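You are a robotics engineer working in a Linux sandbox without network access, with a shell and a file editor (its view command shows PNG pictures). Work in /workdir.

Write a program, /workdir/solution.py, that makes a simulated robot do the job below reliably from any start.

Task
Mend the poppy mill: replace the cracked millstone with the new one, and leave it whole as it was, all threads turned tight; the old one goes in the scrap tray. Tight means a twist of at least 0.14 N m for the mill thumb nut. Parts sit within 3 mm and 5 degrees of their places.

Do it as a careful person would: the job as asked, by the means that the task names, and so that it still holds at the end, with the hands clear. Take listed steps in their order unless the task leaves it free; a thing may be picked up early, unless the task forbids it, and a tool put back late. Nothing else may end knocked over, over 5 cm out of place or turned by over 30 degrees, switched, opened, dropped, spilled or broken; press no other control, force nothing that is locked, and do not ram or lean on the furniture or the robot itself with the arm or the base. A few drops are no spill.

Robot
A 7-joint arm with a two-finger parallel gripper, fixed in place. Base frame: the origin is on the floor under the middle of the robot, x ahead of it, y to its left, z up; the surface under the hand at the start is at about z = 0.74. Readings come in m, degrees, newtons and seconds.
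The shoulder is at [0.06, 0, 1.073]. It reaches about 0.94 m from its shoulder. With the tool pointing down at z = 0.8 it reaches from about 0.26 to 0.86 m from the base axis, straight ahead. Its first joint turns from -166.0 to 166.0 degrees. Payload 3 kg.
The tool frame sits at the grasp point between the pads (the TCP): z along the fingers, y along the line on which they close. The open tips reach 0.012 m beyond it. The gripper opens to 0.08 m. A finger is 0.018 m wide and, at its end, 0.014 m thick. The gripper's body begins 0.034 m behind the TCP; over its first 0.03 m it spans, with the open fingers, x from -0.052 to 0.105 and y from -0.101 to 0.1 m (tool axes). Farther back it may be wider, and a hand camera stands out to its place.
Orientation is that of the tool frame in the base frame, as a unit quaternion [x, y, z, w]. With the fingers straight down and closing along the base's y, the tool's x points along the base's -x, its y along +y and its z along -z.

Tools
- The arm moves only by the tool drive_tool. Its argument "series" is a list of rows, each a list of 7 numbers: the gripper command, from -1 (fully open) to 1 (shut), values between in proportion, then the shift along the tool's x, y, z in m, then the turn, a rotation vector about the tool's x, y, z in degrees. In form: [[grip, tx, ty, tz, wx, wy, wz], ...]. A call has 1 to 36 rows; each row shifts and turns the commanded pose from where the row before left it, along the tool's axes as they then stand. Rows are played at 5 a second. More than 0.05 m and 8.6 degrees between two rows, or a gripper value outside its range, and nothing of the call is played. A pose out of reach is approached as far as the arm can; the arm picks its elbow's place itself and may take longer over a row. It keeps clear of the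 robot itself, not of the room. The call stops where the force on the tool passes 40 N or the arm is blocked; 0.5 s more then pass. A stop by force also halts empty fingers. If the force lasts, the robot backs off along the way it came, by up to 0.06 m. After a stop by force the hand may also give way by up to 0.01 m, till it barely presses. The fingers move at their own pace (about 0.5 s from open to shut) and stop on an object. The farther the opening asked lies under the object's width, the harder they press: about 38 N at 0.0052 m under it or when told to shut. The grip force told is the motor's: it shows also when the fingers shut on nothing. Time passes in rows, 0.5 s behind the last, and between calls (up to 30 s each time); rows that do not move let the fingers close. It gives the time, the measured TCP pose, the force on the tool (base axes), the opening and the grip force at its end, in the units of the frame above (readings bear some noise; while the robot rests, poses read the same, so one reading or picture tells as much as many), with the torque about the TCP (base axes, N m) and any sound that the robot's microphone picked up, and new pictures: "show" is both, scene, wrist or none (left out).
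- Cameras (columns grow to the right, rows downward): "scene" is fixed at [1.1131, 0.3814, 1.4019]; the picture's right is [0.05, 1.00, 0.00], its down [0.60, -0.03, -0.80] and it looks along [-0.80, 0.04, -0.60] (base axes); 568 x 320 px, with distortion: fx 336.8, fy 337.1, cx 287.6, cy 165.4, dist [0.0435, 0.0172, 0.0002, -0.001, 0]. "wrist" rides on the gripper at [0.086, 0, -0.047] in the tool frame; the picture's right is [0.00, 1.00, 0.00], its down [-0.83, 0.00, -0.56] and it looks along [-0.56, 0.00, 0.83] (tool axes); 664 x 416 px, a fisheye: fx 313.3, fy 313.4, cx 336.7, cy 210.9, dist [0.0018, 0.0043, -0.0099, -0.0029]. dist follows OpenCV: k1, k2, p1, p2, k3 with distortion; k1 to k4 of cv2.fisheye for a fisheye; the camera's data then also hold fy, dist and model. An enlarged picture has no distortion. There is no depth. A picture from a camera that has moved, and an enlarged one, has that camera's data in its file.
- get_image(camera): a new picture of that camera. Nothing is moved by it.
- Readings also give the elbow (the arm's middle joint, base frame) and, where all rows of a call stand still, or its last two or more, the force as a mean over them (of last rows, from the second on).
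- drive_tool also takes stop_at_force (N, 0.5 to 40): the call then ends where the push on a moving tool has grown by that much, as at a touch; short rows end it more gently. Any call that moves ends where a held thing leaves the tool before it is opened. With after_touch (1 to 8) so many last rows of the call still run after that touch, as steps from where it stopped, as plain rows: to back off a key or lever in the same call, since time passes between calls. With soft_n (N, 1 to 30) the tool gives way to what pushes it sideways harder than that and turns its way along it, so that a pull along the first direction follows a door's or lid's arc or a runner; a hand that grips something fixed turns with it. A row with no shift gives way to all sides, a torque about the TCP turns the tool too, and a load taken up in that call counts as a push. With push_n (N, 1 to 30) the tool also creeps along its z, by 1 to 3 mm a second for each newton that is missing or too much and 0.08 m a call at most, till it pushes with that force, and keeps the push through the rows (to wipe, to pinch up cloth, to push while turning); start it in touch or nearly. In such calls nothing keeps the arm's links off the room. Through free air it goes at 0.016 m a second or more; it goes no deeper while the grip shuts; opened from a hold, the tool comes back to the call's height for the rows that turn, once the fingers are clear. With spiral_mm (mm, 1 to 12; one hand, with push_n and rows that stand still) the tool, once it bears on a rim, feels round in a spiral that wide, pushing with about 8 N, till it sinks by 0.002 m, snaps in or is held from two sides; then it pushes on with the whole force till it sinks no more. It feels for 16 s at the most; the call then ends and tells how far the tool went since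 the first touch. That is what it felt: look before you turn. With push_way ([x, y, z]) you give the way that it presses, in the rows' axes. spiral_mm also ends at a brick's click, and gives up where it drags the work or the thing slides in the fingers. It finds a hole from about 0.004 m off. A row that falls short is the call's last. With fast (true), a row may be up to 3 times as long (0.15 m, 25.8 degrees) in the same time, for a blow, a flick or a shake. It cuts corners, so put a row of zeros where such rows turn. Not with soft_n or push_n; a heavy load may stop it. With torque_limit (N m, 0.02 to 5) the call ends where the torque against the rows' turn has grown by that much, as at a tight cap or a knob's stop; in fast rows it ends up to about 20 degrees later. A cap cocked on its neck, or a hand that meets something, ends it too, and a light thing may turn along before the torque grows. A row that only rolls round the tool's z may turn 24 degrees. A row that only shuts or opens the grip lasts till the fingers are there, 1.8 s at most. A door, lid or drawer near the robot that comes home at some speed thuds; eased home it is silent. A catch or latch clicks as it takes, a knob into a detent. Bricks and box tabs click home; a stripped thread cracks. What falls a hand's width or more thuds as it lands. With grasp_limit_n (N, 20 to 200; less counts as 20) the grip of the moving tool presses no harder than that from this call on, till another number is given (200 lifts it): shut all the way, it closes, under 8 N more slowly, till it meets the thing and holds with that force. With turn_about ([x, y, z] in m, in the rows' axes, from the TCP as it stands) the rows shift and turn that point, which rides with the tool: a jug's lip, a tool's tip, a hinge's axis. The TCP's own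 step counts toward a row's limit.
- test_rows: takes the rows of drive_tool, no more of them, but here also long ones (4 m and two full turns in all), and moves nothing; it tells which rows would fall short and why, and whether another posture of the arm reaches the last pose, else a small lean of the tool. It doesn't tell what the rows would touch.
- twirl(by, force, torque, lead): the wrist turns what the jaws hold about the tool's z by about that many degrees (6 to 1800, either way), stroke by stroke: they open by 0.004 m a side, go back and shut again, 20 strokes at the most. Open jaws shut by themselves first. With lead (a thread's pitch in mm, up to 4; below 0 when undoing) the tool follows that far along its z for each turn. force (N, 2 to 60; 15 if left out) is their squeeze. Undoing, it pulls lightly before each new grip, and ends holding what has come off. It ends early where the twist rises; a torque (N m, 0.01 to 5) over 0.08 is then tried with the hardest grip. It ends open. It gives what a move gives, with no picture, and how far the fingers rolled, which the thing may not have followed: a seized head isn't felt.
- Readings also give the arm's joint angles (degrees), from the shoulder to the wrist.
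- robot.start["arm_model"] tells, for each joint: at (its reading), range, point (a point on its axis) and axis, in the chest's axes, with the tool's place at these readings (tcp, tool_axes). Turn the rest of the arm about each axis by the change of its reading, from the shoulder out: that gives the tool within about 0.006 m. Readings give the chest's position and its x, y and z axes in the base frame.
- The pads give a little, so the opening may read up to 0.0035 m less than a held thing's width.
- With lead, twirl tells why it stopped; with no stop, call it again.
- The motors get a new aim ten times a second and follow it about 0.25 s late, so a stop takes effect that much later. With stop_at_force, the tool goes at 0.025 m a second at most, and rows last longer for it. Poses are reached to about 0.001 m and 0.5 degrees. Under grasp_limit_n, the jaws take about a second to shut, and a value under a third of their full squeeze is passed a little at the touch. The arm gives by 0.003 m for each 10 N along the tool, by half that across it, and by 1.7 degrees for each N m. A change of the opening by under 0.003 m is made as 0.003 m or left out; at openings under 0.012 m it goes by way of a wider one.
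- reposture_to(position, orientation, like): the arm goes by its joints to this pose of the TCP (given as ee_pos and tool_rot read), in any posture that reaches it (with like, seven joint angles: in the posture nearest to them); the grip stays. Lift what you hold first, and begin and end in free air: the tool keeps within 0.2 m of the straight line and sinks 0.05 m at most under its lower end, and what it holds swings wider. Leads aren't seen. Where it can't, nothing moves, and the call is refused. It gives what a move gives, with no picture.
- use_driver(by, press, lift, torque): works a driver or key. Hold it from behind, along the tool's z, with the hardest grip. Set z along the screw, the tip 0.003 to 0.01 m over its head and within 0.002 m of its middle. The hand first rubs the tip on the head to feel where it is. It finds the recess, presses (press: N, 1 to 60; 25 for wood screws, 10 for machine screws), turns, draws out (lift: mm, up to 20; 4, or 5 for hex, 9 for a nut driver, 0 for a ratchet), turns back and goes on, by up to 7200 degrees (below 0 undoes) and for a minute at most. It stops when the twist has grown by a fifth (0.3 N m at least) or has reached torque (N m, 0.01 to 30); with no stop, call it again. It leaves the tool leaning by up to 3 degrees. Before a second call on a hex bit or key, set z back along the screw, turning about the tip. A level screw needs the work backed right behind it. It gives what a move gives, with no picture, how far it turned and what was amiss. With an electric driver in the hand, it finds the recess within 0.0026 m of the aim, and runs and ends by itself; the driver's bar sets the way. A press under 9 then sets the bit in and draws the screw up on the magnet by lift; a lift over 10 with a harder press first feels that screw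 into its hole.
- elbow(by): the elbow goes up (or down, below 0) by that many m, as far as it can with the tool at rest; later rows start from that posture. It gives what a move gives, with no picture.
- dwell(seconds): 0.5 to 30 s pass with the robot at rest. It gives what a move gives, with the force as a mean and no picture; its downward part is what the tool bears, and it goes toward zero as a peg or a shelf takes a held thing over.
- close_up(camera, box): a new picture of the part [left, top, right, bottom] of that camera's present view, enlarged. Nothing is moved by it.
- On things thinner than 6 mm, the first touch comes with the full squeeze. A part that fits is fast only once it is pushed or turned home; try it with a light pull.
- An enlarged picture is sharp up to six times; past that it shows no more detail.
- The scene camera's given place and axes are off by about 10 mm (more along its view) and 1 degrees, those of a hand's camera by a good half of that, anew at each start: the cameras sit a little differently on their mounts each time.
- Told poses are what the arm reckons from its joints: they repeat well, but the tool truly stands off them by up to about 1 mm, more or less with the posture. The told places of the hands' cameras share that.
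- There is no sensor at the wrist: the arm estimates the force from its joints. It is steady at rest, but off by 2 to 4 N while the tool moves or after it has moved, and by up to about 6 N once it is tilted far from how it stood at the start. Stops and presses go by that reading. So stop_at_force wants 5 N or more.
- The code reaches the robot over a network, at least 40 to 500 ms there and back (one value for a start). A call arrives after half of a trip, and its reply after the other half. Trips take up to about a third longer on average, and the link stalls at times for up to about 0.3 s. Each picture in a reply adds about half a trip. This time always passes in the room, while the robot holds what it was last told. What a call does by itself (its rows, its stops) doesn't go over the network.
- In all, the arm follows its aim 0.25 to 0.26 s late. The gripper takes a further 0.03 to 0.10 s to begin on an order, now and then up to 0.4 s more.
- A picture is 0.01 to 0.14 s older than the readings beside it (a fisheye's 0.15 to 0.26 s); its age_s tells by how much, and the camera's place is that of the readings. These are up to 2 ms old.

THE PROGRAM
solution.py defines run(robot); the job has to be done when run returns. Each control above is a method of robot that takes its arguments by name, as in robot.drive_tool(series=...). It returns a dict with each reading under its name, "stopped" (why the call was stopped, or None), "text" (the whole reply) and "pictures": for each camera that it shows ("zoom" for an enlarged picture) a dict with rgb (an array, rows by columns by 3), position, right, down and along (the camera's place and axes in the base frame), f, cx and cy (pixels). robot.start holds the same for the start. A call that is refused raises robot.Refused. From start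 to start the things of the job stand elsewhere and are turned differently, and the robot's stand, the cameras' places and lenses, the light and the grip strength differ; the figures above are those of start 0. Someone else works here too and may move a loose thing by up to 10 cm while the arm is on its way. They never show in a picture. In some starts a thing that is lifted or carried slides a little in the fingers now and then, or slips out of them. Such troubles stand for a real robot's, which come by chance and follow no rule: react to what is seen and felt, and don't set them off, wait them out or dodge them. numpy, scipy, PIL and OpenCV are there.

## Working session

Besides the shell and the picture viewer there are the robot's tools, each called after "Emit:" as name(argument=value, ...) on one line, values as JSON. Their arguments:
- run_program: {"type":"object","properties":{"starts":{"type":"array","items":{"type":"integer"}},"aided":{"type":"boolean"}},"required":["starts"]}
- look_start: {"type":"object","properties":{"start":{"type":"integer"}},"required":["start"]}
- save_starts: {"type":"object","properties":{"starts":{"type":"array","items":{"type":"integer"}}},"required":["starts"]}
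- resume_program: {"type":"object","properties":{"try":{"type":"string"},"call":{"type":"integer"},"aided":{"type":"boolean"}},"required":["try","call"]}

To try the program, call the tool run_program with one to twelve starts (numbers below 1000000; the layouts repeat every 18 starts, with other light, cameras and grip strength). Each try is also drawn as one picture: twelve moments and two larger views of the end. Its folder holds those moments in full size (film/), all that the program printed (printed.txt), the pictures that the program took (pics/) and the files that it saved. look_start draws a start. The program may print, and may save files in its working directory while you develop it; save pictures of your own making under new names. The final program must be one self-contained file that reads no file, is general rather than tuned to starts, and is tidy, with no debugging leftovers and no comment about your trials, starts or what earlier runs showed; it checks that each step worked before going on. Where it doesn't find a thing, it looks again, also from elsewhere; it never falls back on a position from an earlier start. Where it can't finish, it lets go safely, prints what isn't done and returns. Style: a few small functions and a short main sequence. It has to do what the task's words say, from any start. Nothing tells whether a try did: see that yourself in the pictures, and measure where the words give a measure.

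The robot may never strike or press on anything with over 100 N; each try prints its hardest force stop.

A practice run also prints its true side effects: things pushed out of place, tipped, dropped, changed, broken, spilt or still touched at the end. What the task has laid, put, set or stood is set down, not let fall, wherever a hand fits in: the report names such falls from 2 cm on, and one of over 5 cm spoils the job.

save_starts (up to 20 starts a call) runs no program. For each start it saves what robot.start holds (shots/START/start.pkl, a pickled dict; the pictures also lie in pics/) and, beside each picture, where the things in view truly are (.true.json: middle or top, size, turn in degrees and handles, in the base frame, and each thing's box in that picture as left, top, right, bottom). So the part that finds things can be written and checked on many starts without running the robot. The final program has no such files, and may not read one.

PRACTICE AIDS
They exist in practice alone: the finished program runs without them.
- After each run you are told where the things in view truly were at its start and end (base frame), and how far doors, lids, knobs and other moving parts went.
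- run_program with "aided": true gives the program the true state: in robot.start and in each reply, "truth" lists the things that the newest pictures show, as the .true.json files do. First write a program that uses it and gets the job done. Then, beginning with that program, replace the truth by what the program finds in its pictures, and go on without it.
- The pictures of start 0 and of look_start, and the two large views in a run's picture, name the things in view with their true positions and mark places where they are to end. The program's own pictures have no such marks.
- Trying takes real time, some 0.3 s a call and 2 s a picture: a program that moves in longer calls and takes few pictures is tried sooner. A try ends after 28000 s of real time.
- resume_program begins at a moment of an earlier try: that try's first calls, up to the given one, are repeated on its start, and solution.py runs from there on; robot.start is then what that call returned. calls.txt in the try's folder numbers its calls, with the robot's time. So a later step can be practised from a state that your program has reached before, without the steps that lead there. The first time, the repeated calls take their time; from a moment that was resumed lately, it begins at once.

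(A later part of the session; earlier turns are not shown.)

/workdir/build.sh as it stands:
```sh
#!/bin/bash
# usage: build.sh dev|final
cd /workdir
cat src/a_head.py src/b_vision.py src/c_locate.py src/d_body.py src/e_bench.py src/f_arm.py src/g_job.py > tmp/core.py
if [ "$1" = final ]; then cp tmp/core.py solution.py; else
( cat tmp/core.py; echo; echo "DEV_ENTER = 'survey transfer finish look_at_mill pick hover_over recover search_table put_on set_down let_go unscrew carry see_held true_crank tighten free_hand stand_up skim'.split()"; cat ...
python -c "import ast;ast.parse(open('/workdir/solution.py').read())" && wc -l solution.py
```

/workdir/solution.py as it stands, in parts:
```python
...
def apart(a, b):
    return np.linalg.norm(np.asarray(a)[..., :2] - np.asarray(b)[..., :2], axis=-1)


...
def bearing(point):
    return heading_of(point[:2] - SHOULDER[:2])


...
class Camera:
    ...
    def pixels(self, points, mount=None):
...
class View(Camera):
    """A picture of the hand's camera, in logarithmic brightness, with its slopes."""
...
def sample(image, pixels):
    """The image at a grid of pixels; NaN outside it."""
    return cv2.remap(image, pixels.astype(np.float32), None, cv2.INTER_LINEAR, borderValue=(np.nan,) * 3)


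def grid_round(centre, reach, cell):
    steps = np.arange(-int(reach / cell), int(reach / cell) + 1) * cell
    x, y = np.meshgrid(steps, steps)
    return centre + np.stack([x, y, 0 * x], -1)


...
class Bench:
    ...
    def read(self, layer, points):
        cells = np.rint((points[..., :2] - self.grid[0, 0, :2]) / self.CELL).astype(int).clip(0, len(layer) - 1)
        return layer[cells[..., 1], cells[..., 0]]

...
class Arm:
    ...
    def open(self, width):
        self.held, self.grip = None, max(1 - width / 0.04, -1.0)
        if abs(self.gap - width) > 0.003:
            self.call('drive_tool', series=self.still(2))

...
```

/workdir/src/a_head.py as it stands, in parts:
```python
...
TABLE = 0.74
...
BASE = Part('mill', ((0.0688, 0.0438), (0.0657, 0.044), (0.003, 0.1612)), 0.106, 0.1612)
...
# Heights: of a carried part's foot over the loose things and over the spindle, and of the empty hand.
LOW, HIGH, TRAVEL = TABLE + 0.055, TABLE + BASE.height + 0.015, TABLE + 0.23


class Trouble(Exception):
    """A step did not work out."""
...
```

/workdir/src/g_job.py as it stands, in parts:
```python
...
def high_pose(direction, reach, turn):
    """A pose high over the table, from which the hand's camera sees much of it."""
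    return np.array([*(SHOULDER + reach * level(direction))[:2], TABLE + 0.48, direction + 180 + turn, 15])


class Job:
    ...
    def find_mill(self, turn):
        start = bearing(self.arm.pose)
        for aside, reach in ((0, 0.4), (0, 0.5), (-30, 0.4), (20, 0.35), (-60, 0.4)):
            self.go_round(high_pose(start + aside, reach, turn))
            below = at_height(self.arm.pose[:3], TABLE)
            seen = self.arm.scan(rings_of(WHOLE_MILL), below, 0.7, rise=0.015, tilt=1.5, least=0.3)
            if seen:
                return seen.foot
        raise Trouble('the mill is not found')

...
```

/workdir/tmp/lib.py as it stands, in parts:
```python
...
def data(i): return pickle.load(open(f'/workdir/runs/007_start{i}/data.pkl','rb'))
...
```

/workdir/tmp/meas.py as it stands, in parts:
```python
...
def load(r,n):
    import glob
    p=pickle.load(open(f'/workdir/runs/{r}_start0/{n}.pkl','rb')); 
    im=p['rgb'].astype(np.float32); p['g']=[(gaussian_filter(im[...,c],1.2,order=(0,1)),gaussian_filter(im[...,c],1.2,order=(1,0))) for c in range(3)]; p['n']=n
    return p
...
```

```bash
cd /workdir && head -c 900 shots/1000/pics/000_wrist.true.json; echo; cat > tmp/t60.py <<'EOF'
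import pickle,glob,os,json,numpy as np,sys
sys.path.insert(0,'.')
import solution as S
rows=[]
for d in sorted(glob.glob('shots/*'),key=lambda p:int(os.path.basename(p))):
    k=int(os.path.basename(d))
    s=pickle.load(open(d+'/start.pkl','rb'))
    T={}
    inw=set()
    for cam in ('scene','wrist'):
        t=json.load(open(f'{d}/pics/000_{cam}.true.json'))
        t=t if isinstance(t,list) else t.get('things',t)
        for x in t:
            v=[w for kk,w in x.items() if kk.startswith(('middle','top')) and isinstance(w,list)]
            if v: T[x['name']]=np.array(v[0])
            if cam=='wrist': inw.add(x['name'])
    def br(n):
        return '%4.0f/%.2f'%(S.bearing(T[n]),S.apart(T[n],S.SHOULDER)) if n in T else '    -    '
    p=np.array(s['ee_pos'])
    rows.append((k%18,k,'hand %4.0f/%.2f z%.2f q%s mill %s stone %s scrap %s %s'%(S.bearing(p),S.apart(p,S.SHOULDER),p[2],np.round(s['joint angles'])[[0,2,6]].astype(int).tolist(),br('poppy mill'),br('new millstone'),br('scrap'),'' if 'poppy mill' in inw else 'NOT IN WRIST')))
for r in sorted(rows): print(*r)
EOF
python tmp/t60.py
```

```text
{"time_s": 0.0, "things": [{"name": "poppy mill", "centre": [0.707, 0.074, 0.82], "size": [0.15, 0.15, 0.161], "yaw": -54.0, "tilt": 0, "foot_top_z": [0.74, 0.901], "box": [368, 128, 493, 266]}, {"name": "new millstone", "centre": [0.536, 0.26, 0.765], "size": [0.088, 0.088, 0.042], "yaw": -64.0, "tilt": 0, "foot_top_z": [0.744, 0.786], "box": [528, 66, 589, 136]}, {"name": "brass seed cup", "centre": [0.707, 0.074, 0.853], "size": [0.054, 0.054, 0.034], "yaw": -54.0, "tilt": 0, "foot_top_z": [0.836, 0.87], "box": [432, 215, 478, 254]}, {"name": "mill crank", "centre": [0.733, 0.056, 0.889], "size": [0.087, 0.024, 0.04], "yaw": -34.0, "tilt": 3, "foot_top_z": [0.867, 0.911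], "box": [415, 237, 469, 301]}, {"name": "mill thumb nut", "centre": [0.707, 0.074, 0.893], "size": [0.03, 0.03, 0.016], "yaw": -54.0, "tilt": 0, "foot_top_z": [0.885, 0.901], "box": [450, 245, 477, 270]}, {"name": "cr
0 0 hand   76/0.50 z1.12 q[75, 0, 76] mill     -     stone     -     scrap   41/0.73 
0 1008 hand   92/0.40 z1.12 q[67, 22, 82] mill     -     stone     -     scrap   41/0.73 
0 1026 hand   30/0.50 z1.13 q[28, 1, 29] mill     -     stone     -     scrap   41/0.73 
0 1044 hand   47/0.41 z1.11 q[48, 0, 47] mill     -     stone     -     scrap   41/0.73 
1 1 hand   71/0.37 z1.08 q[71, 0, 71] mill     -     stone     -     scrap   39/0.72 
1 1009 hand   81/0.38 z1.12 q[78, 2, 80] mill     -     stone     -     scrap   39/0.72 
1 1027 hand   81/0.51 z1.15 q[78, 3, 81] mill     -     stone     -     scrap   39/0.72 
1 1045 hand   90/0.48 z1.13 q[60, 28, 84] mill     -     stone     -     scrap   39/0.72 
2 2 hand   43/0.43 z1.11 q[42, 1, 42] mill     -     stone     -     scrap   43/0.81 
2 1010 hand   78/0.37 z1.09 q[76, 1, 77] mill     -     stone     -     scrap   43/0.81 
2 1028 hand   36/0.46 z1.10 q[35, 1, 36] mill     -     stone     -     scrap   43/0.81 
2 1046 hand  112/0.43 z1.10 q[101, 10, 108] mill     -     stone     -     scrap   43/0.81 
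3 3 hand   55/0.44 z1.11 q[57, -2, 56] mill     -     stone     -     scrap   -1/0.72 
3 1011 hand   50/0.44 z1.10 q[49, 0, 50] mill     -     stone     -     scrap   -1/0.72 
3 1029 hand   61/0.44 z1.13 q[87, -23, 69] mill     -     stone     -     scrap   -1/0.72 
3 1047 hand   19/0.37 z1.07 q[18, 1, 19] mill     -     stone     -     scrap   -1/0.72 
4 4 hand   45/0.44 z1.06 q[45, 0, 45] mill     -     stone     -     scrap    3/0.81 
4 1012 hand    2/0.46 z1.11 q[0, 1, 1] mill     -     stone     -     scrap    3/0.81 
4 1030 hand   61/0.53 z1.12 q[59, 2, 61] mill     -     stone     -     scrap    3/0.81 
4 1048 hand   22/0.35 z1.07 q[26, -3, 24] mill     -     stone     -     scrap    3/0.81 
5 5 hand    9/0.35 z1.09 q[9, 0, 9] mill     -     stone     -     scrap   19/0.64 
5 1013 hand    7/0.38 z1.16 q[5, 2, 6] mill     -     stone     -     scrap   19/0.64 
5 1031 hand   87/0.48 z1.07 q[70, 16, 84] mill     -     stone     -     scrap   19/0.64 
5 1049 hand   67/0.37 z1.10 q[67, 1, 67] mill     -     stone     -     scrap   19/0.64 
6 6 hand  104/0.47 z1.14 q[64, 35, 93] mill     -     stone     -     scrap   49/0.66 
6 1014 hand   56/0.44 z1.11 q[81, -23, 64] mill     -     stone     -     scrap   49/0.66 
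6 1032 hand  110/0.45 z1.16 q[93, 14, 105] mill     -     stone     -     scrap   49/0.66 
6 1050 hand  111/0.50 z1.12 q[68, 40, 104] mill     -     stone     -     scrap   49/0.66 
7 7 hand    7/0.40 z1.06 q[6, 1, 6] mill     -     stone     -     scrap    7/0.78 
7 1015 hand   18/0.48 z1.13 q[17, 0, 18] mill     -     stone     -     scrap    7/0.78 
7 1033 hand   29/0.39 z1.15 q[25, 3, 27] mill     -     stone     -     scrap    7/0.78 
7 1051 hand  -21/0.44 z1.09 q[-4, -16, -16] mill     -     stone     -     scrap    7/0.78 
8 8 hand   42/0.44 z1.07 q[42, 0, 42] mill     -     stone     -     scrap   43/0.71 
8 1016 hand   95/0.53 z1.13 q[70, 24, 93] mill     -     stone     -     scrap   43/0.71 
8 1034 hand   18/0.35 z1.10 q[17, 1, 17] mill     -     stone     -     scrap   43/0.71 
8 1052 hand  105/0.50 z1.08 q[43, 59, 94] mill     -     stone     -     scrap   43/0.71 
9 9 hand   73/0.51 z1.09 q[72, 1, 73] mill     -     stone     -     scrap   40/0.58 
9 1017 hand  114/0.51 z1.11 q[94, 20, 112] mill     -     stone     -     scrap   40/0.58 
9 1035 hand   48/0.34 z1.14 q[0, 36, 20] mill     -     stone     -     scrap   40/0.58 
9 1053 hand   60/0.45 z1.15 q[59, 1, 60] mill     -     stone     -     scrap   40/0.58 
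10 10 hand  -35/0.33 z1.16 q[-15, -15, -24] mill     -     stone     -     scrap   -0/0.90 
10 1000 hand  -10/0.49 z1.11 q[-3, -6, -9] mill     -     stone     -     scrap   -0/0.90 
10 1018 hand    6/0.42 z1.16 q[4, 2, 5] mill     -     stone     -     scrap   -0/0.90 
10 1036 hand   -8/0.33 z1.12 q[-3, -4, -5] mill     -     stone     -     scrap   -0/0.90 
10 1054 hand   45/0.44 z1.07 q[43, 2, 44] mill     -     stone     -     scrap   -0/0.90 
11 11 hand   37/0.50 z1.14 q[37, 0, 37] mill     -     stone     -     scrap   39/0.68 
11 1001 hand  102/0.41 z1.06 q[71, 30, 90] mill     -     stone     -     scrap   39/0.68 
11 1019 hand   40/0.37 z1.13 q[45, -4, 42] mill     -     stone     -     scrap   39/0.68 
11 1037 hand   78/0.51 z1.13 q[78, 0, 78] mill     -     stone     -     scrap   39/0.68 
11 1055 hand   96/0.49 z1.16 q[62, 31, 90] mill     -     stone     -     scrap   39/0.68 
12 12 hand   81/0.48 z1.08 q[77, 4, 80] mill     -     stone     -     scrap   50/0.86 
12 1002 hand   59/0.42 z1.15 q[74, -13, 64] mill     -     stone     -     scrap   50/0.86 
12 1020 hand   68/0.50 z1.08 q[66, 1, 68] mill     -     stone     -     scrap   50/0.86 
12 1038 hand   86/0.51 z1.15 q[70, 15, 84] mill     -     stone     -     scrap   50/0.86 
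12 1056 hand   24/0.50 z1.06 q[23, 0, 24] mill     -     stone     -     scrap   50/0.86 
13 13 hand   35/0.50 z1.12 q[35, 0, 35] mill     -     stone     -     scrap   41/0.70 
13 1003 hand   24/0.40 z1.12 q[22, 1, 23] mill     -     stone     -     scrap   41/0.70 
13 1021 hand   59/0.40 z1.17 q[75, -13, 65] mill     -     stone     -     scrap   41/0.70 
13 1039 hand   77/0.37 z1.06 q[75, 1, 76] mill     -     stone     -     scrap   41/0.70 
13 1057 hand   94/0.38 z1.08 q[68, 24, 82] mill     -     stone     -     scrap   41/0.70 
14 14 hand   45/0.47 z1.07 q[45, 0, 45] mill     -     stone     -     scrap   39/0.74 
14 1004 hand   98/0.41 z1.10 q[58, 36, 81] mill     -     stone     -     scrap   39/0.74 
14 1022 hand  101/0.50 z1.10 q[54, 44, 92] mill     -     stone     -     scrap   39/0.74 
14 1040 hand   21/0.34 z1.11 q[28, -6, 25] mill     -     stone     -     scrap   39/0.74 
14 1058 hand   18/0.35 z1.10 q[17, 1, 18] mill     -     stone     -     scrap   39/0.74 
15 15 hand   67/0.53 z1.14 q[66, 1, 67] mill     -     stone     -     scrap   40/0.70 
15 1005 hand   31/0.43 z1.09 q[14, 16, 26] mill     -     stone     -     scrap   40/0.70 
15 1023 hand   99/0.39 z1.08 q[68, 29, 85] mill     -     stone     -     scrap   40/0.70 
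15 1041 hand   29/0.43 z1.08 q[28, 1, 29] mill     -     stone     -     scrap   40/0.70 
15 1059 hand   91/0.48 z1.10 q[60, 29, 85] mill     -     stone     -     scrap   40/0.70 
16 16 hand   90/0.54 z1.14 q[82, 7, 89] mill     -     stone     -     scrap   52/0.75 
16 52 hand  118/0.51 z1.15 q[123, -5, 119] mill     -     stone     -     scrap   52/0.75 
16 1006 hand   29/0.44 z1.08 q[29, 1, 29] mill     -     stone     -     scrap   52/0.75 
16 1024 hand   81/0.38 z1.15 q[77, 3, 79] mill     -     stone     -     scrap   52/0.75 
16 1042 hand   75/0.39 z1.10 q[74, 1, 75] mill     -     stone     -     scrap   52/0.75 
17 17 hand  106/0.50 z1.11 q[52, 50, 96] mill     -     stone     -     scrap   43/0.73 
17 1007 hand   24/0.39 z1.16 q[21, 3, 22] mill     -     stone     -     scrap   43/0.73 
17 1025 hand   39/0.48 z1.14 q[38, 1, 39] mill     -     stone     -     scrap   43/0.73 
17 1043 hand   19/0.40 z1.15 q[16, 2, 18] mill     -     stone     -     scrap   43/0.73 
```

```bash
cd /workdir && sed -i "s/kk.startswith(('middle','top'))/kk in ('centre','top')/" tmp/t60.py && python tmp/t60.py | awk '{k=$1; if(!(k in s)){s[k]=1; print}}' | cut -c1-140; python tmp/t60.py | grep "NOT IN"; python - <<'EOF'
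import pickle,numpy as np,sys,cv2
sys.path.insert(0,'/workdir')
import solution as S
from scipy.spatial.transform import Rotation
# the mast in the start pictures of hands that start far round
ims=[]
for k in (52,1017,1046,1050,1032,1052):
    s=pickle.load(open(f'/workdir/shots/{k}/start.pkl','rb'))
    ims.append(cv2.resize(s['pictures']['wrist']['rgb'][...,::-1],(498,312)))
cv2.imwrite('/workdir/tmp/a.png',np.vstack([np.hstack(ims[:3]),np.hstack(ims[3:])]))
EOF
```

```text
0 0 hand   76/0.50 z1.12 q[75, 0, 76] mill   66/0.50 stone   94/0.39 scrap   41/0.73 
1 1 hand   71/0.37 z1.08 q[71, 0, 71] mill   59/0.59 stone   91/0.63 scrap   39/0.72 
2 2 hand   43/0.43 z1.11 q[42, 1, 42] mill   66/0.56 stone   91/0.57 scrap   43/0.81 
3 3 hand   55/0.44 z1.11 q[57, -2, 56] mill   20/0.58 stone   54/0.51 scrap   -1/0.72 
4 4 hand   45/0.44 z1.06 q[45, 0, 45] mill   19/0.60 stone   52/0.55 scrap    3/0.81 
5 5 hand    9/0.35 z1.09 q[9, 0, 9] mill   54/0.63 stone   75/0.76 scrap   19/0.64 
6 6 hand  104/0.47 z1.14 q[64, 35, 93] mill   74/0.53 stone   98/0.54 scrap   49/0.66 
7 7 hand    7/0.40 z1.06 q[6, 1, 6] mill   25/0.64 stone   52/0.69 scrap    7/0.78 
8 8 hand   42/0.44 z1.07 q[42, 0, 42] mill   59/0.57 stone   96/0.45 scrap   43/0.71 
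9 9 hand   73/0.51 z1.09 q[72, 1, 73] mill   68/0.59 stone   96/0.71 scrap   40/0.58 
10 10 hand  -35/0.33 z1.16 q[-15, -15, -24] mill    7/0.65 stone   29/0.54 scrap   -0/0.90 
11 11 hand   37/0.50 z1.14 q[37, 0, 37] mill   64/0.59 stone   92/0.56 scrap   39/0.68 
12 12 hand   81/0.48 z1.08 q[77, 4, 80] mill   68/0.74 stone   82/0.57 scrap   50/0.86 
13 13 hand   35/0.50 z1.12 q[35, 0, 35] mill   65/0.54 stone   89/0.40 scrap   41/0.70 
14 14 hand   45/0.47 z1.07 q[45, 0, 45] mill   61/0.64 stone   90/0.47 scrap   39/0.74 
15 15 hand   67/0.53 z1.14 q[66, 1, 67] mill   59/0.64 stone   84/0.55 scrap   40/0.70 
16 16 hand   90/0.54 z1.14 q[82, 7, 89] mill   74/0.63 stone   93/0.66 scrap   52/0.75 
17 17 hand  106/0.50 z1.11 q[52, 50, 96] mill   62/0.59 stone   94/0.60 scrap   43/0.73 
```

View /workdir/tmp/a.png

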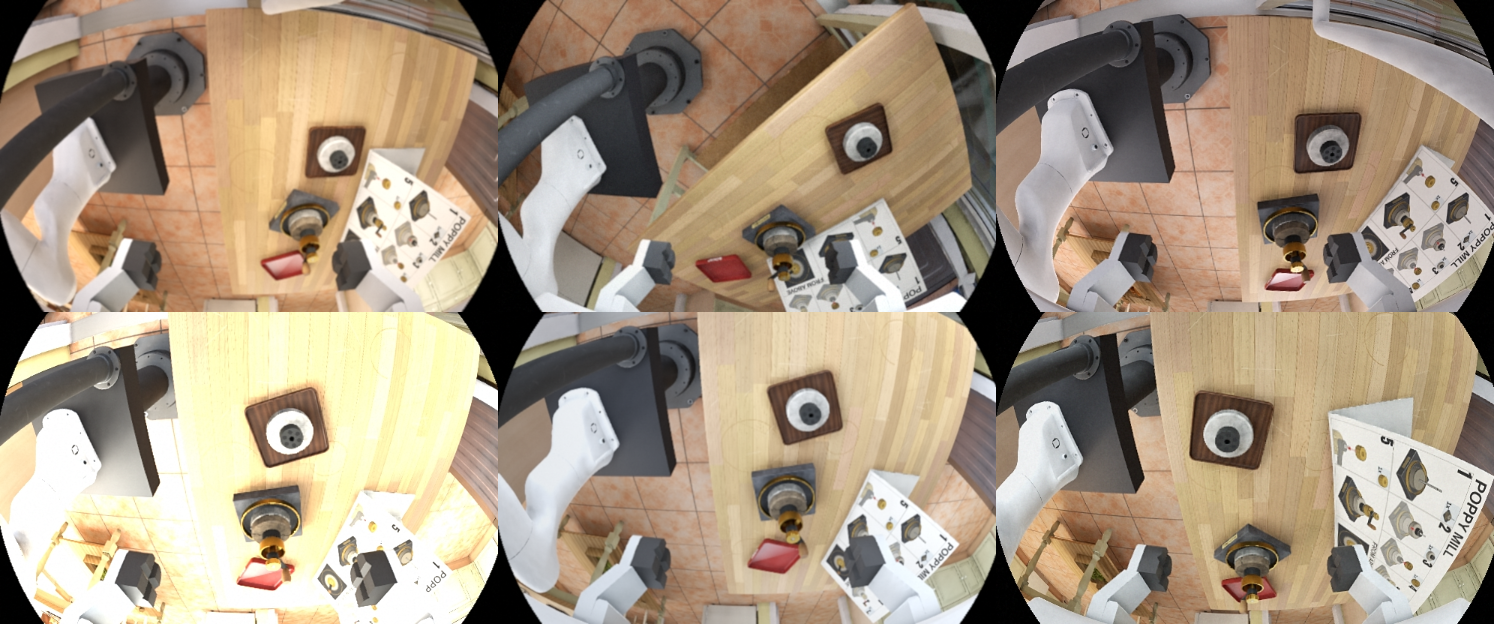

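```bash
cd /workdir && python - <<'EOF'
def sub(path, old, new):
    s = open(path).read()
    assert s.count(old) == 1, (path, old, s.count(old))
    open(path, 'w').write(s.replace(old, new))
sub('src/a_head.py', '''LOW, HIGH, TRAVEL = TABLE + 0.055, TABLE + BASE.height + 0.015, TABLE + 0.23
''', '''LOW, HIGH, TRAVEL = TABLE + 0.055, TABLE + BASE.height + 0.015, TABLE + 0.23
# The bearing up to which the raised arm stays well clear of the mast on its own stand.
LEFTMOST = 100
''')
sub('src/g_job.py', '''    """A pose high over the table, from which the hand's camera sees much of it."""
''', '''    """A pose high over the table, from which the hand's camera sees much of it."""
    direction = min(direction, LEFTMOST - turn / 2)
''')
sub('src/g_job.py', '''        start = bearing(self.arm.pose)
''', '''        """The mill's foot, as seen from the first of several high poses that shows it."""
        start = min(bearing(self.arm.pose), LEFTMOST - 20)
''')
EOF
./build.sh final; cat > tmp/t61.py <<'EOF'
import pickle,glob,os,json,numpy as np,sys,cv2
sys.path.insert(0,'.')
import solution as S
from scipy.spatial.transform import Rotation
rows=[]
for d in sorted(glob.glob('shots/*'),key=lambda p:int(os.path.basename(p))):
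    k=int(os.path.basename(d))
    s=pickle.load(open(d+'/start.pkl','rb'))
    t=json.load(open(f'{d}/pics/000_wrist.true.json'))['things']
    mill=np.array([x['centre'] for x in t if x['name']=='poppy mill'][0]); mill[2]=.74
    v=S.View(s['pictures']['wrist'],Rotation.from_quat(s['tool_rot']).as_matrix(),np.zeros(6))
    g=S.grid_round(mill,.2,.005); m=abs(S.apart(g,mill)-.13)<.02
    rgb=S.sample(v.data['rgb'].astype(np.float32),v.pixels(g))[m]
    gray=v.data['rgb'].astype(np.float32).mean(2)
    lap=np.abs(cv2.Laplacian(gray,cv2.CV_32F))
    p=np.array(s['ee_pos'])
    rows.append((np.nanmedian(rgb,0).mean(),k,np.nanmedian(rgb,0).round().astype(int).tolist(),'grain %.4f'%v.grain,'sharp %.0f'%np.percentile(lap,99),'hand %.0f rel %.0f'%(S.bearing(p),S.bearing(p)-S.bearing(mill)),np.round(s['joint angles'])[[0,2]].astype(int).tolist()))
rows.sort()
n=int(sys.argv[1]) if len(sys.argv)>1 else 8
for r in rows[:n]+rows[-n:]: print(*r[1:])
print('grain'); [print(*r[1:]) for r in sorted(rows,key=lambda r:r[3])[-4:]]
print('blur'); [print(*r[1:]) for r in sorted(rows,key=lambda r:float(r[4].split()[1]))[:4]]
print('cast'); c=sorted(rows,key=lambda r:r[2][0]/r[2][2]); [print(*r[1:]) for r in c[:3]+c[-3:]]
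print('hand'); c=sorted(rows,key=lambda r:float(r[5].split()[1])); [print(*r[1:]) for r in c[:3]+c[-6:]]
print('rel'); c=sorted(rows,key=lambda r:float(r[5].split()[3])); [print(*r[1:]) for r in c[:4]]
print('elbow'); c=sorted(rows,key=lambda r:r[6][1]); [print(*r[1:]) for r in c[:3]+c[-3:]]
EOF
python tmp/t61.py
```

```text
1343 solution.py
1002 [115, 96, 72] grain 0.0238 sharp 82 hand 59 rel -9 [74, -13]
4 [123, 97, 66] grain 0.0204 sharp 28 hand 45 rel 26 [45, 0]
2 [123, 104, 80] grain 0.0214 sharp 27 hand 43 rel -24 [42, 1]
13 [135, 103, 73] grain 0.0230 sharp 37 hand 35 rel -30 [35, 0]
8 [130, 106, 77] grain 0.0256 sharp 92 hand 42 rel -17 [42, 0]
1021 [135, 108, 72] grain 0.0245 sharp 32 hand 59 rel -6 [75, -13]
1039 [139, 109, 73] grain 0.0273 sharp 95 hand 77 rel 11 [75, 1]
1025 [137, 110, 74] grain 0.0236 sharp 73 hand 39 rel -23 [38, 1]
1059 [211, 176, 129] grain 0.0178 sharp 88 hand 91 rel 32 [60, 29]
1019 [205, 176, 137] grain 0.0208 sharp 120 hand 40 rel -24 [45, -4]
1032 [200, 178, 141] grain 0.0153 sharp 44 hand 110 rel 36 [93, 14]
1020 [215, 178, 134] grain 0.0210 sharp 64 hand 68 rel -1 [66, 1]
1014 [214, 189, 147] grain 0.0191 sharp 56 hand 56 rel -18 [81, -23]
5 [231, 202, 156] grain 0.0195 sharp 145 hand 9 rel -45 [9, 0]
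6 [237, 206, 153] grain 0.0172 sharp 73 hand 104 rel 30 [64, 35]
1050 [254, 249, 186] grain 0.0117 sharp 131 hand 111 rel 37 [68, 40]
grain
8 [130, 106, 77] grain 0.0256 sharp 92 hand 42 rel -17 [42, 0]
10 [136, 110, 76] grain 0.0263 sharp 72 hand -35 rel -41 [-15, -15]
1039 [139, 109, 73] grain 0.0273 sharp 95 hand 77 rel 11 [75, 1]
15 [170, 132, 91] grain 0.0273 sharp 79 hand 67 rel 8 [66, 1]
blur
2 [123, 104, 80] grain 0.0214 sharp 27 hand 43 rel -24 [42, 1]
4 [123, 97, 66] grain 0.0204 sharp 28 hand 45 rel 26 [45, 0]
11 [144, 114, 81] grain 0.0215 sharp 30 hand 37 rel -27 [37, 0]
1031 [176, 154, 114] grain 0.0204 sharp 30 hand 87 rel 33 [70, 16]
cast
1050 [254, 249, 186] grain 0.0117 sharp 131 hand 111 rel 37 [68, 40]
0 [197, 175, 141] grain 0.0188 sharp 68 hand 76 rel 9 [75, 0]
1032 [200, 178, 141] grain 0.0153 sharp 44 hand 110 rel 36 [93, 14]
1039 [139, 109, 73] grain 0.0273 sharp 95 hand 77 rel 11 [75, 1]
1029 [160, 124, 83] grain 0.0244 sharp 93 hand 61 rel 40 [87, -23]
1037 [157, 120, 81] grain 0.0229 sharp 72 hand 78 rel 14 [78, 0]
hand
10 [136, 110, 76] grain 0.0263 sharp 72 hand -35 rel -41 [-15, -15]
1051 [184, 163, 128] grain 0.0227 sharp 77 hand -21 rel -46 [-4, -16]
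1000 [167, 132, 96] grain 0.0226 sharp 77 hand -10 rel -16 [-3, -6]
17 [178, 158, 122] grain 0.0167 sharp 49 hand 106 rel 44 [52, 50]
1032 [200, 178, 141] grain 0.0153 sharp 44 hand 110 rel 36 [93, 14]
1050 [254, 249, 186] grain 0.0117 sharp 131 hand 111 rel 37 [68, 40]
1046 [177, 146, 113] grain 0.0206 sharp 128 hand 112 rel 45 [101, 10]
1017 [168, 142, 109] grain 0.0221 sharp 41 hand 114 rel 46 [94, 20]
52 [208, 166, 116] grain 0.0175 sharp 31 hand 118 rel 44 [123, -5]
rel
1013 [148, 118, 82] grain 0.0225 sharp 47 hand 7 rel -47 [5, 2]
1051 [184, 163, 128] grain 0.0227 sharp 77 hand -21 rel -46 [-4, -16]
1056 [151, 116, 81] grain 0.0239 sharp 40 hand 24 rel -45 [23, 0]
1006 [194, 159, 113] grain 0.0192 sharp 42 hand 29 rel -45 [29, 1]
elbow
1029 [160, 124, 83] grain 0.0244 sharp 93 hand 61 rel 40 [87, -23]
1014 [214, 189, 147] grain 0.0191 sharp 56 hand 56 rel -18 [81, -23]
1051 [184, 163, 128] grain 0.0227 sharp 77 hand -21 rel -46 [-4, -16]
1022 [157, 129, 92] grain 0.0194 sharp 52 hand 101 rel 40 [54, 44]
17 [178, 158, 122] grain 0.0167 sharp 49 hand 106 rel 44 [52, 50]
1052 [186, 158, 117] grain 0.0199 sharp 142 hand 105 rel 46 [43, 59]
```

Emit:
save_starts(starts=[1060,1061,1062,1063,1064,1065,1066,1067,1068,1069,1070,1071,1072,1073,1074,1075,1076,1077,1078,1079])

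```text
shots/1060: start.pkl, pics/000_scene.true.json, pics/000_wrist.true.json
shots/1061: start.pkl, pics/000_scene.true.json, pics/000_wrist.true.json
shots/1062: start.pkl, pics/000_scene.true.json, pics/000_wrist.true.json
shots/1063: start.pkl, pics/000_scene.true.json, pics/000_wrist.true.json
shots/1064: start.pkl, pics/000_scene.true.json, pics/000_wrist.true.json
shots/1065: start.pkl, pics/000_scene.true.json, pics/000_wrist.true.json
shots/1066: start.pkl, pics/000_scene.true.json, pics/000_wrist.true.json
shots/1067: start.pkl, pics/000_scene.true.json, pics/000_wrist.true.json
shots/1068: start.pkl, pics/000_scene.true.json, pics/000_wrist.true.json
shots/1069: start.pkl, pics/000_scene.true.json, pics/000_wrist.true.json
shots/1070: start.pkl, pics/000_scene.true.json, pics/000_wrist.true.json
shots/1071: start.pkl, pics/000_scene.true.json, pics/000_wrist.true.json
shots/1072: start.pkl, pics/000_scene.true.json, pics/000_wrist.true.json
shots/1073: start.pkl, pics/000_scene.true.json, pics/000_wrist.true.json
shots/1074: start.pkl, pics/000_scene.true.json, pics/000_wrist.true.json
shots/1075: start.pkl, pics/000_scene.true.json, pics/000_wrist.true.json
shots/1076: start.pkl, pics/000_scene.true.json, pics/000_wrist.true.json
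shots/1077: start.pkl, pics/000_scene.true.json, pics/000_wrist.true.json
shots/1078: start.pkl, pics/000_scene.true.json, pics/000_wrist.true.json
shots/1079: start.pkl, pics/000_scene.true.json, pics/000_wrist.true.json
```

Emit:
save_starts(starts=[1080,1081,1082,1083,1084,1085,1086,1087,1088,1089,1090,1091,1092,1093,1094,1095,1096,1097,1098,1099])

```text
shots/1080: start.pkl, pics/000_scene.true.json, pics/000_wrist.true.json
shots/1081: start.pkl, pics/000_scene.true.json, pics/000_wrist.true.json
shots/1082: start.pkl, pics/000_scene.true.json, pics/000_wrist.true.json
shots/1083: start.pkl, pics/000_scene.true.json, pics/000_wrist.true.json
shots/1084: start.pkl, pics/000_scene.true.json, pics/000_wrist.true.json
shots/1085: start.pkl, pics/000_scene.true.json, pics/000_wrist.true.json
shots/1086: start.pkl, pics/000_scene.true.json, pics/000_wrist.true.json
shots/1087: start.pkl, pics/000_scene.true.json, pics/000_wrist.true.json
shots/1088: start.pkl, pics/000_scene.true.json, pics/000_wrist.true.json
shots/1089: start.pkl, pics/000_scene.true.json, pics/000_wrist.true.json
shots/1090: start.pkl, pics/000_scene.true.json, pics/000_wrist.true.json
shots/1091: start.pkl, pics/000_scene.true.json, pics/000_wrist.true.json
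shots/1092: start.pkl, pics/000_scene.true.json, pics/000_wrist.true.json
shots/1093: start.pkl, pics/000_scene.true.json, pics/000_wrist.true.json
shots/1094: start.pkl, pics/000_scene.true.json, pics/000_wrist.true.json
shots/1095: start.pkl, pics/000_scene.true.json, pics/000_wrist.true.json
shots/1096: start.pkl, pics/000_scene.true.json, pics/000_wrist.true.json
shots/1097: start.pkl, pics/000_scene.true.json, pics/000_wrist.true.json
shots/1098: start.pkl, pics/000_scene.true.json, pics/000_wrist.true.json
shots/1099: start.pkl, pics/000_scene.true.json, pics/000_wrist.true.json
```

Emit:
save_starts(starts=[1100,1101,1102,1103,1104,1105,1106,1107,1108,1109,1110,1111,1112,1113,1114,1115,1116,1117,1118,1119])

```text
shots/1100: start.pkl, pics/000_scene.true.json, pics/000_wrist.true.json
shots/1101: start.pkl, pics/000_scene.true.json, pics/000_wrist.true.json
shots/1102: start.pkl, pics/000_scene.true.json, pics/000_wrist.true.json
shots/1103: start.pkl, pics/000_scene.true.json, pics/000_wrist.true.json
shots/1104: start.pkl, pics/000_scene.true.json, pics/000_wrist.true.json
shots/1105: start.pkl, pics/000_scene.true.json, pics/000_wrist.true.json
shots/1106: start.pkl, pics/000_scene.true.json, pics/000_wrist.true.json
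shots/1107: start.pkl, pics/000_scene.true.json, pics/000_wrist.true.json
shots/1108: start.pkl, pics/000_scene.true.json, pics/000_wrist.true.json
shots/1109: start.pkl, pics/000_scene.true.json, pics/000_wrist.true.json
shots/1110: start.pkl, pics/000_scene.true.json, pics/000_wrist.true.json
shots/1111: start.pkl, pics/000_scene.true.json, pics/000_wrist.true.json
shots/1112: start.pkl, pics/000_scene.true.json, pics/000_wrist.true.json
shots/1113: start.pkl, pics/000_scene.true.json, pics/000_wrist.true.json
shots/1114: start.pkl, pics/000_scene.true.json, pics/000_wrist.true.json
shots/1115: start.pkl, pics/000_scene.true.json, pics/000_wrist.true.json
shots/1116: start.pkl, pics/000_scene.true.json, pics/000_wrist.true.json
shots/1117: start.pkl, pics/000_scene.true.json, pics/000_wrist.true.json
shots/1118: start.pkl, pics/000_scene.true.json, pics/000_wrist.true.json
shots/1119: start.pkl, pics/000_scene.true.json, pics/000_wrist.true.json
```

Emit:
save_starts(starts=[1120,1121,1122,1123,1124,1125,1126,1127,1128,1129,1130,1131,1132,1133,1134,1135,1136,1137,1138,1139])

```text
shots/1120: start.pkl, pics/000_scene.true.json, pics/000_wrist.true.json
shots/1121: start.pkl, pics/000_scene.true.json, pics/000_wrist.true.json
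shots/1122: start.pkl, pics/000_scene.true.json, pics/000_wrist.true.json
shots/1123: start.pkl, pics/000_scene.true.json, pics/000_wrist.true.json
shots/1124: start.pkl, pics/000_scene.true.json, pics/000_wrist.true.json
shots/1125: start.pkl, pics/000_scene.true.json, pics/000_wrist.true.json
shots/1126: start.pkl, pics/000_scene.true.json, pics/000_wrist.true.json
shots/1127: start.pkl, pics/000_scene.true.json, pics/000_wrist.true.json
shots/1128: start.pkl, pics/000_scene.true.json, pics/000_wrist.true.json
shots/1129: start.pkl, pics/000_scene.true.json, pics/000_wrist.true.json
shots/1130: start.pkl, pics/000_scene.true.json, pics/000_wrist.true.json
shots/1131: start.pkl, pics/000_scene.true.json, pics/000_wrist.true.json
shots/1132: start.pkl, pics/000_scene.true.json, pics/000_wrist.true.json
shots/1133: start.pkl, pics/000_scene.true.json, pics/000_wrist.true.json
shots/1134: start.pkl, pics/000_scene.true.json, pics/000_wrist.true.json
shots/1135: start.pkl, pics/000_scene.true.json, pics/000_wrist.true.json
shots/1136: start.pkl, pics/000_scene.true.json, pics/000_wrist.true.json
shots/1137: start.pkl, pics/000_scene.true.json, pics/000_wrist.true.json
shots/1138: start.pkl, pics/000_scene.true.json, pics/000_wrist.true.json
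shots/1139: start.pkl, pics/000_scene.true.json, pics/000_wrist.true.json
```

```bash
cd /workdir; grep -n LEFTMOST solution.py; python tmp/t61.py 7
```

```text
60:LEFTMOST = 100
803:    direction = min(direction, LEFTMOST - turn / 2)
822:        start = min(bearing(self.arm.pose), LEFTMOST - 20)
1002 [115, 96, 72] grain 0.0238 sharp 82 hand 59 rel -9 [74, -13]
4 [123, 97, 66] grain 0.0204 sharp 28 hand 45 rel 26 [45, 0]
1128 [119, 100, 74] grain 0.0245 sharp 39 hand 32 rel -36 [30, 2]
1082 [131, 101, 67] grain 0.0213 sharp 28 hand 75 rel 9 [75, 0]
1124 [131, 101, 68] grain 0.0231 sharp 56 hand 95 rel 36 [50, 43]
1088 [130, 103, 71] grain 0.0249 sharp 54 hand 12 rel -47 [10, 2]
2 [123, 104, 80] grain 0.0214 sharp 27 hand 43 rel -24 [42, 1]
1105 [211, 186, 144] grain 0.0194 sharp 55 hand -8 rel -33 [-6, -2]
1104 [208, 184, 149] grain 0.0190 sharp 133 hand 97 rel 23 [64, 28]
1014 [214, 189, 147] grain 0.0191 sharp 56 hand 56 rel -18 [81, -23]
1097 [226, 195, 143] grain 0.0175 sharp 75 hand 80 rel 18 [78, 2]
5 [231, 202, 156] grain 0.0195 sharp 145 hand 9 rel -45 [9, 0]
6 [237, 206, 153] grain 0.0172 sharp 73 hand 104 rel 30 [64, 35]
1050 [254, 249, 186] grain 0.0117 sharp 131 hand 111 rel 37 [68, 40]
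grain
10 [136, 110, 76] grain 0.0263 sharp 72 hand -35 rel -41 [-15, -15]
1100 [164, 130, 89] grain 0.0265 sharp 127 hand 58 rel -9 [58, 0]
1039 [139, 109, 73] grain 0.0273 sharp 95 hand 77 rel 11 [75, 1]
15 [170, 132, 91] grain 0.0273 sharp 79 hand 67 rel 8 [66, 1]
blur
1112 [191, 164, 129] grain 0.0185 sharp 26 hand 30 rel -31 [29, 1]
1091 [203, 172, 135] grain 0.0208 sharp 26 hand 25 rel -39 [22, 3]
2 [123, 104, 80] grain 0.0214 sharp 27 hand 43 rel -24 [42, 1]
4 [123, 97, 66] grain 0.0204 sharp 28 hand 45 rel 26 [45, 0]
cast
1050 [254, 249, 186] grain 0.0117 sharp 131 hand 111 rel 37 [68, 40]
1104 [208, 184, 149] grain 0.0190 sharp 133 hand 97 rel 23 [64, 28]
0 [197, 175, 141] grain 0.0188 sharp 68 hand 76 rel 9 [75, 0]
1089 [161, 119, 80] grain 0.0248 sharp 47 hand 115 rel 46 [95, 18]
1095 [139, 106, 69] grain 0.0239 sharp 46 hand 96 rel 37 [30, 61]
1137 [211, 141, 93] grain 0.0216 sharp 44 hand 5 rel -15 [3, 2]
hand
10 [136, 110, 76] grain 0.0263 sharp 72 hand -35 rel -41 [-15, -15]
1090 [211, 182, 145] grain 0.0232 sharp 72 hand -35 rel -41 [-29, -5]
1084 [164, 135, 98] grain 0.0232 sharp 28 hand -32 rel -51 [-28, -4]
1096 [183, 161, 127] grain 0.0181 sharp 86 hand 113 rel 39 [97, 15]
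1017 [168, 142, 109] grain 0.0221 sharp 41 hand 114 rel 46 [94, 20]
1089 [161, 119, 80] grain 0.0248 sharp 47 hand 115 rel 46 [95, 18]
1078 [193, 170, 137] grain 0.0180 sharp 83 hand 117 rel 43 [110, 7]
52 [208, 166, 116] grain 0.0175 sharp 31 hand 118 rel 44 [123, -5]
1060 [189, 164, 128] grain 0.0189 sharp 48 hand 120 rel 45 [57, 48]
rel
1084 [164, 135, 98] grain 0.0232 sharp 28 hand -32 rel -51 [-28, -4]
1068 [173, 146, 105] grain 0.0215 sharp 33 hand 25 rel -49 [24, 0]
1127 [145, 114, 80] grain 0.0230 sharp 75 hand 16 rel -48 [17, -1]
1139 [180, 147, 113] grain 0.0241 sharp 64 hand 6 rel -48 [4, 1]
elbow
1029 [160, 124, 83] grain 0.0244 sharp 93 hand 61 rel 40 [87, -23]
1014 [214, 189, 147] grain 0.0191 sharp 56 hand 56 rel -18 [81, -23]
1051 [184, 163, 128] grain 0.0227 sharp 77 hand -21 rel -46 [-4, -16]
1052 [186, 158, 117] grain 0.0199 sharp 142 hand 105 rel 46 [43, 59]
1095 [139, 106, 69] grain 0.0239 sharp 46 hand 96 rel 37 [30, 61]
1073 [193, 162, 128] grain 0.0199 sharp 38 hand 99 rel 35 [27, 66]
```

```bash
cd /workdir && ./build.sh dev
```

```text
1489 solution.py
```

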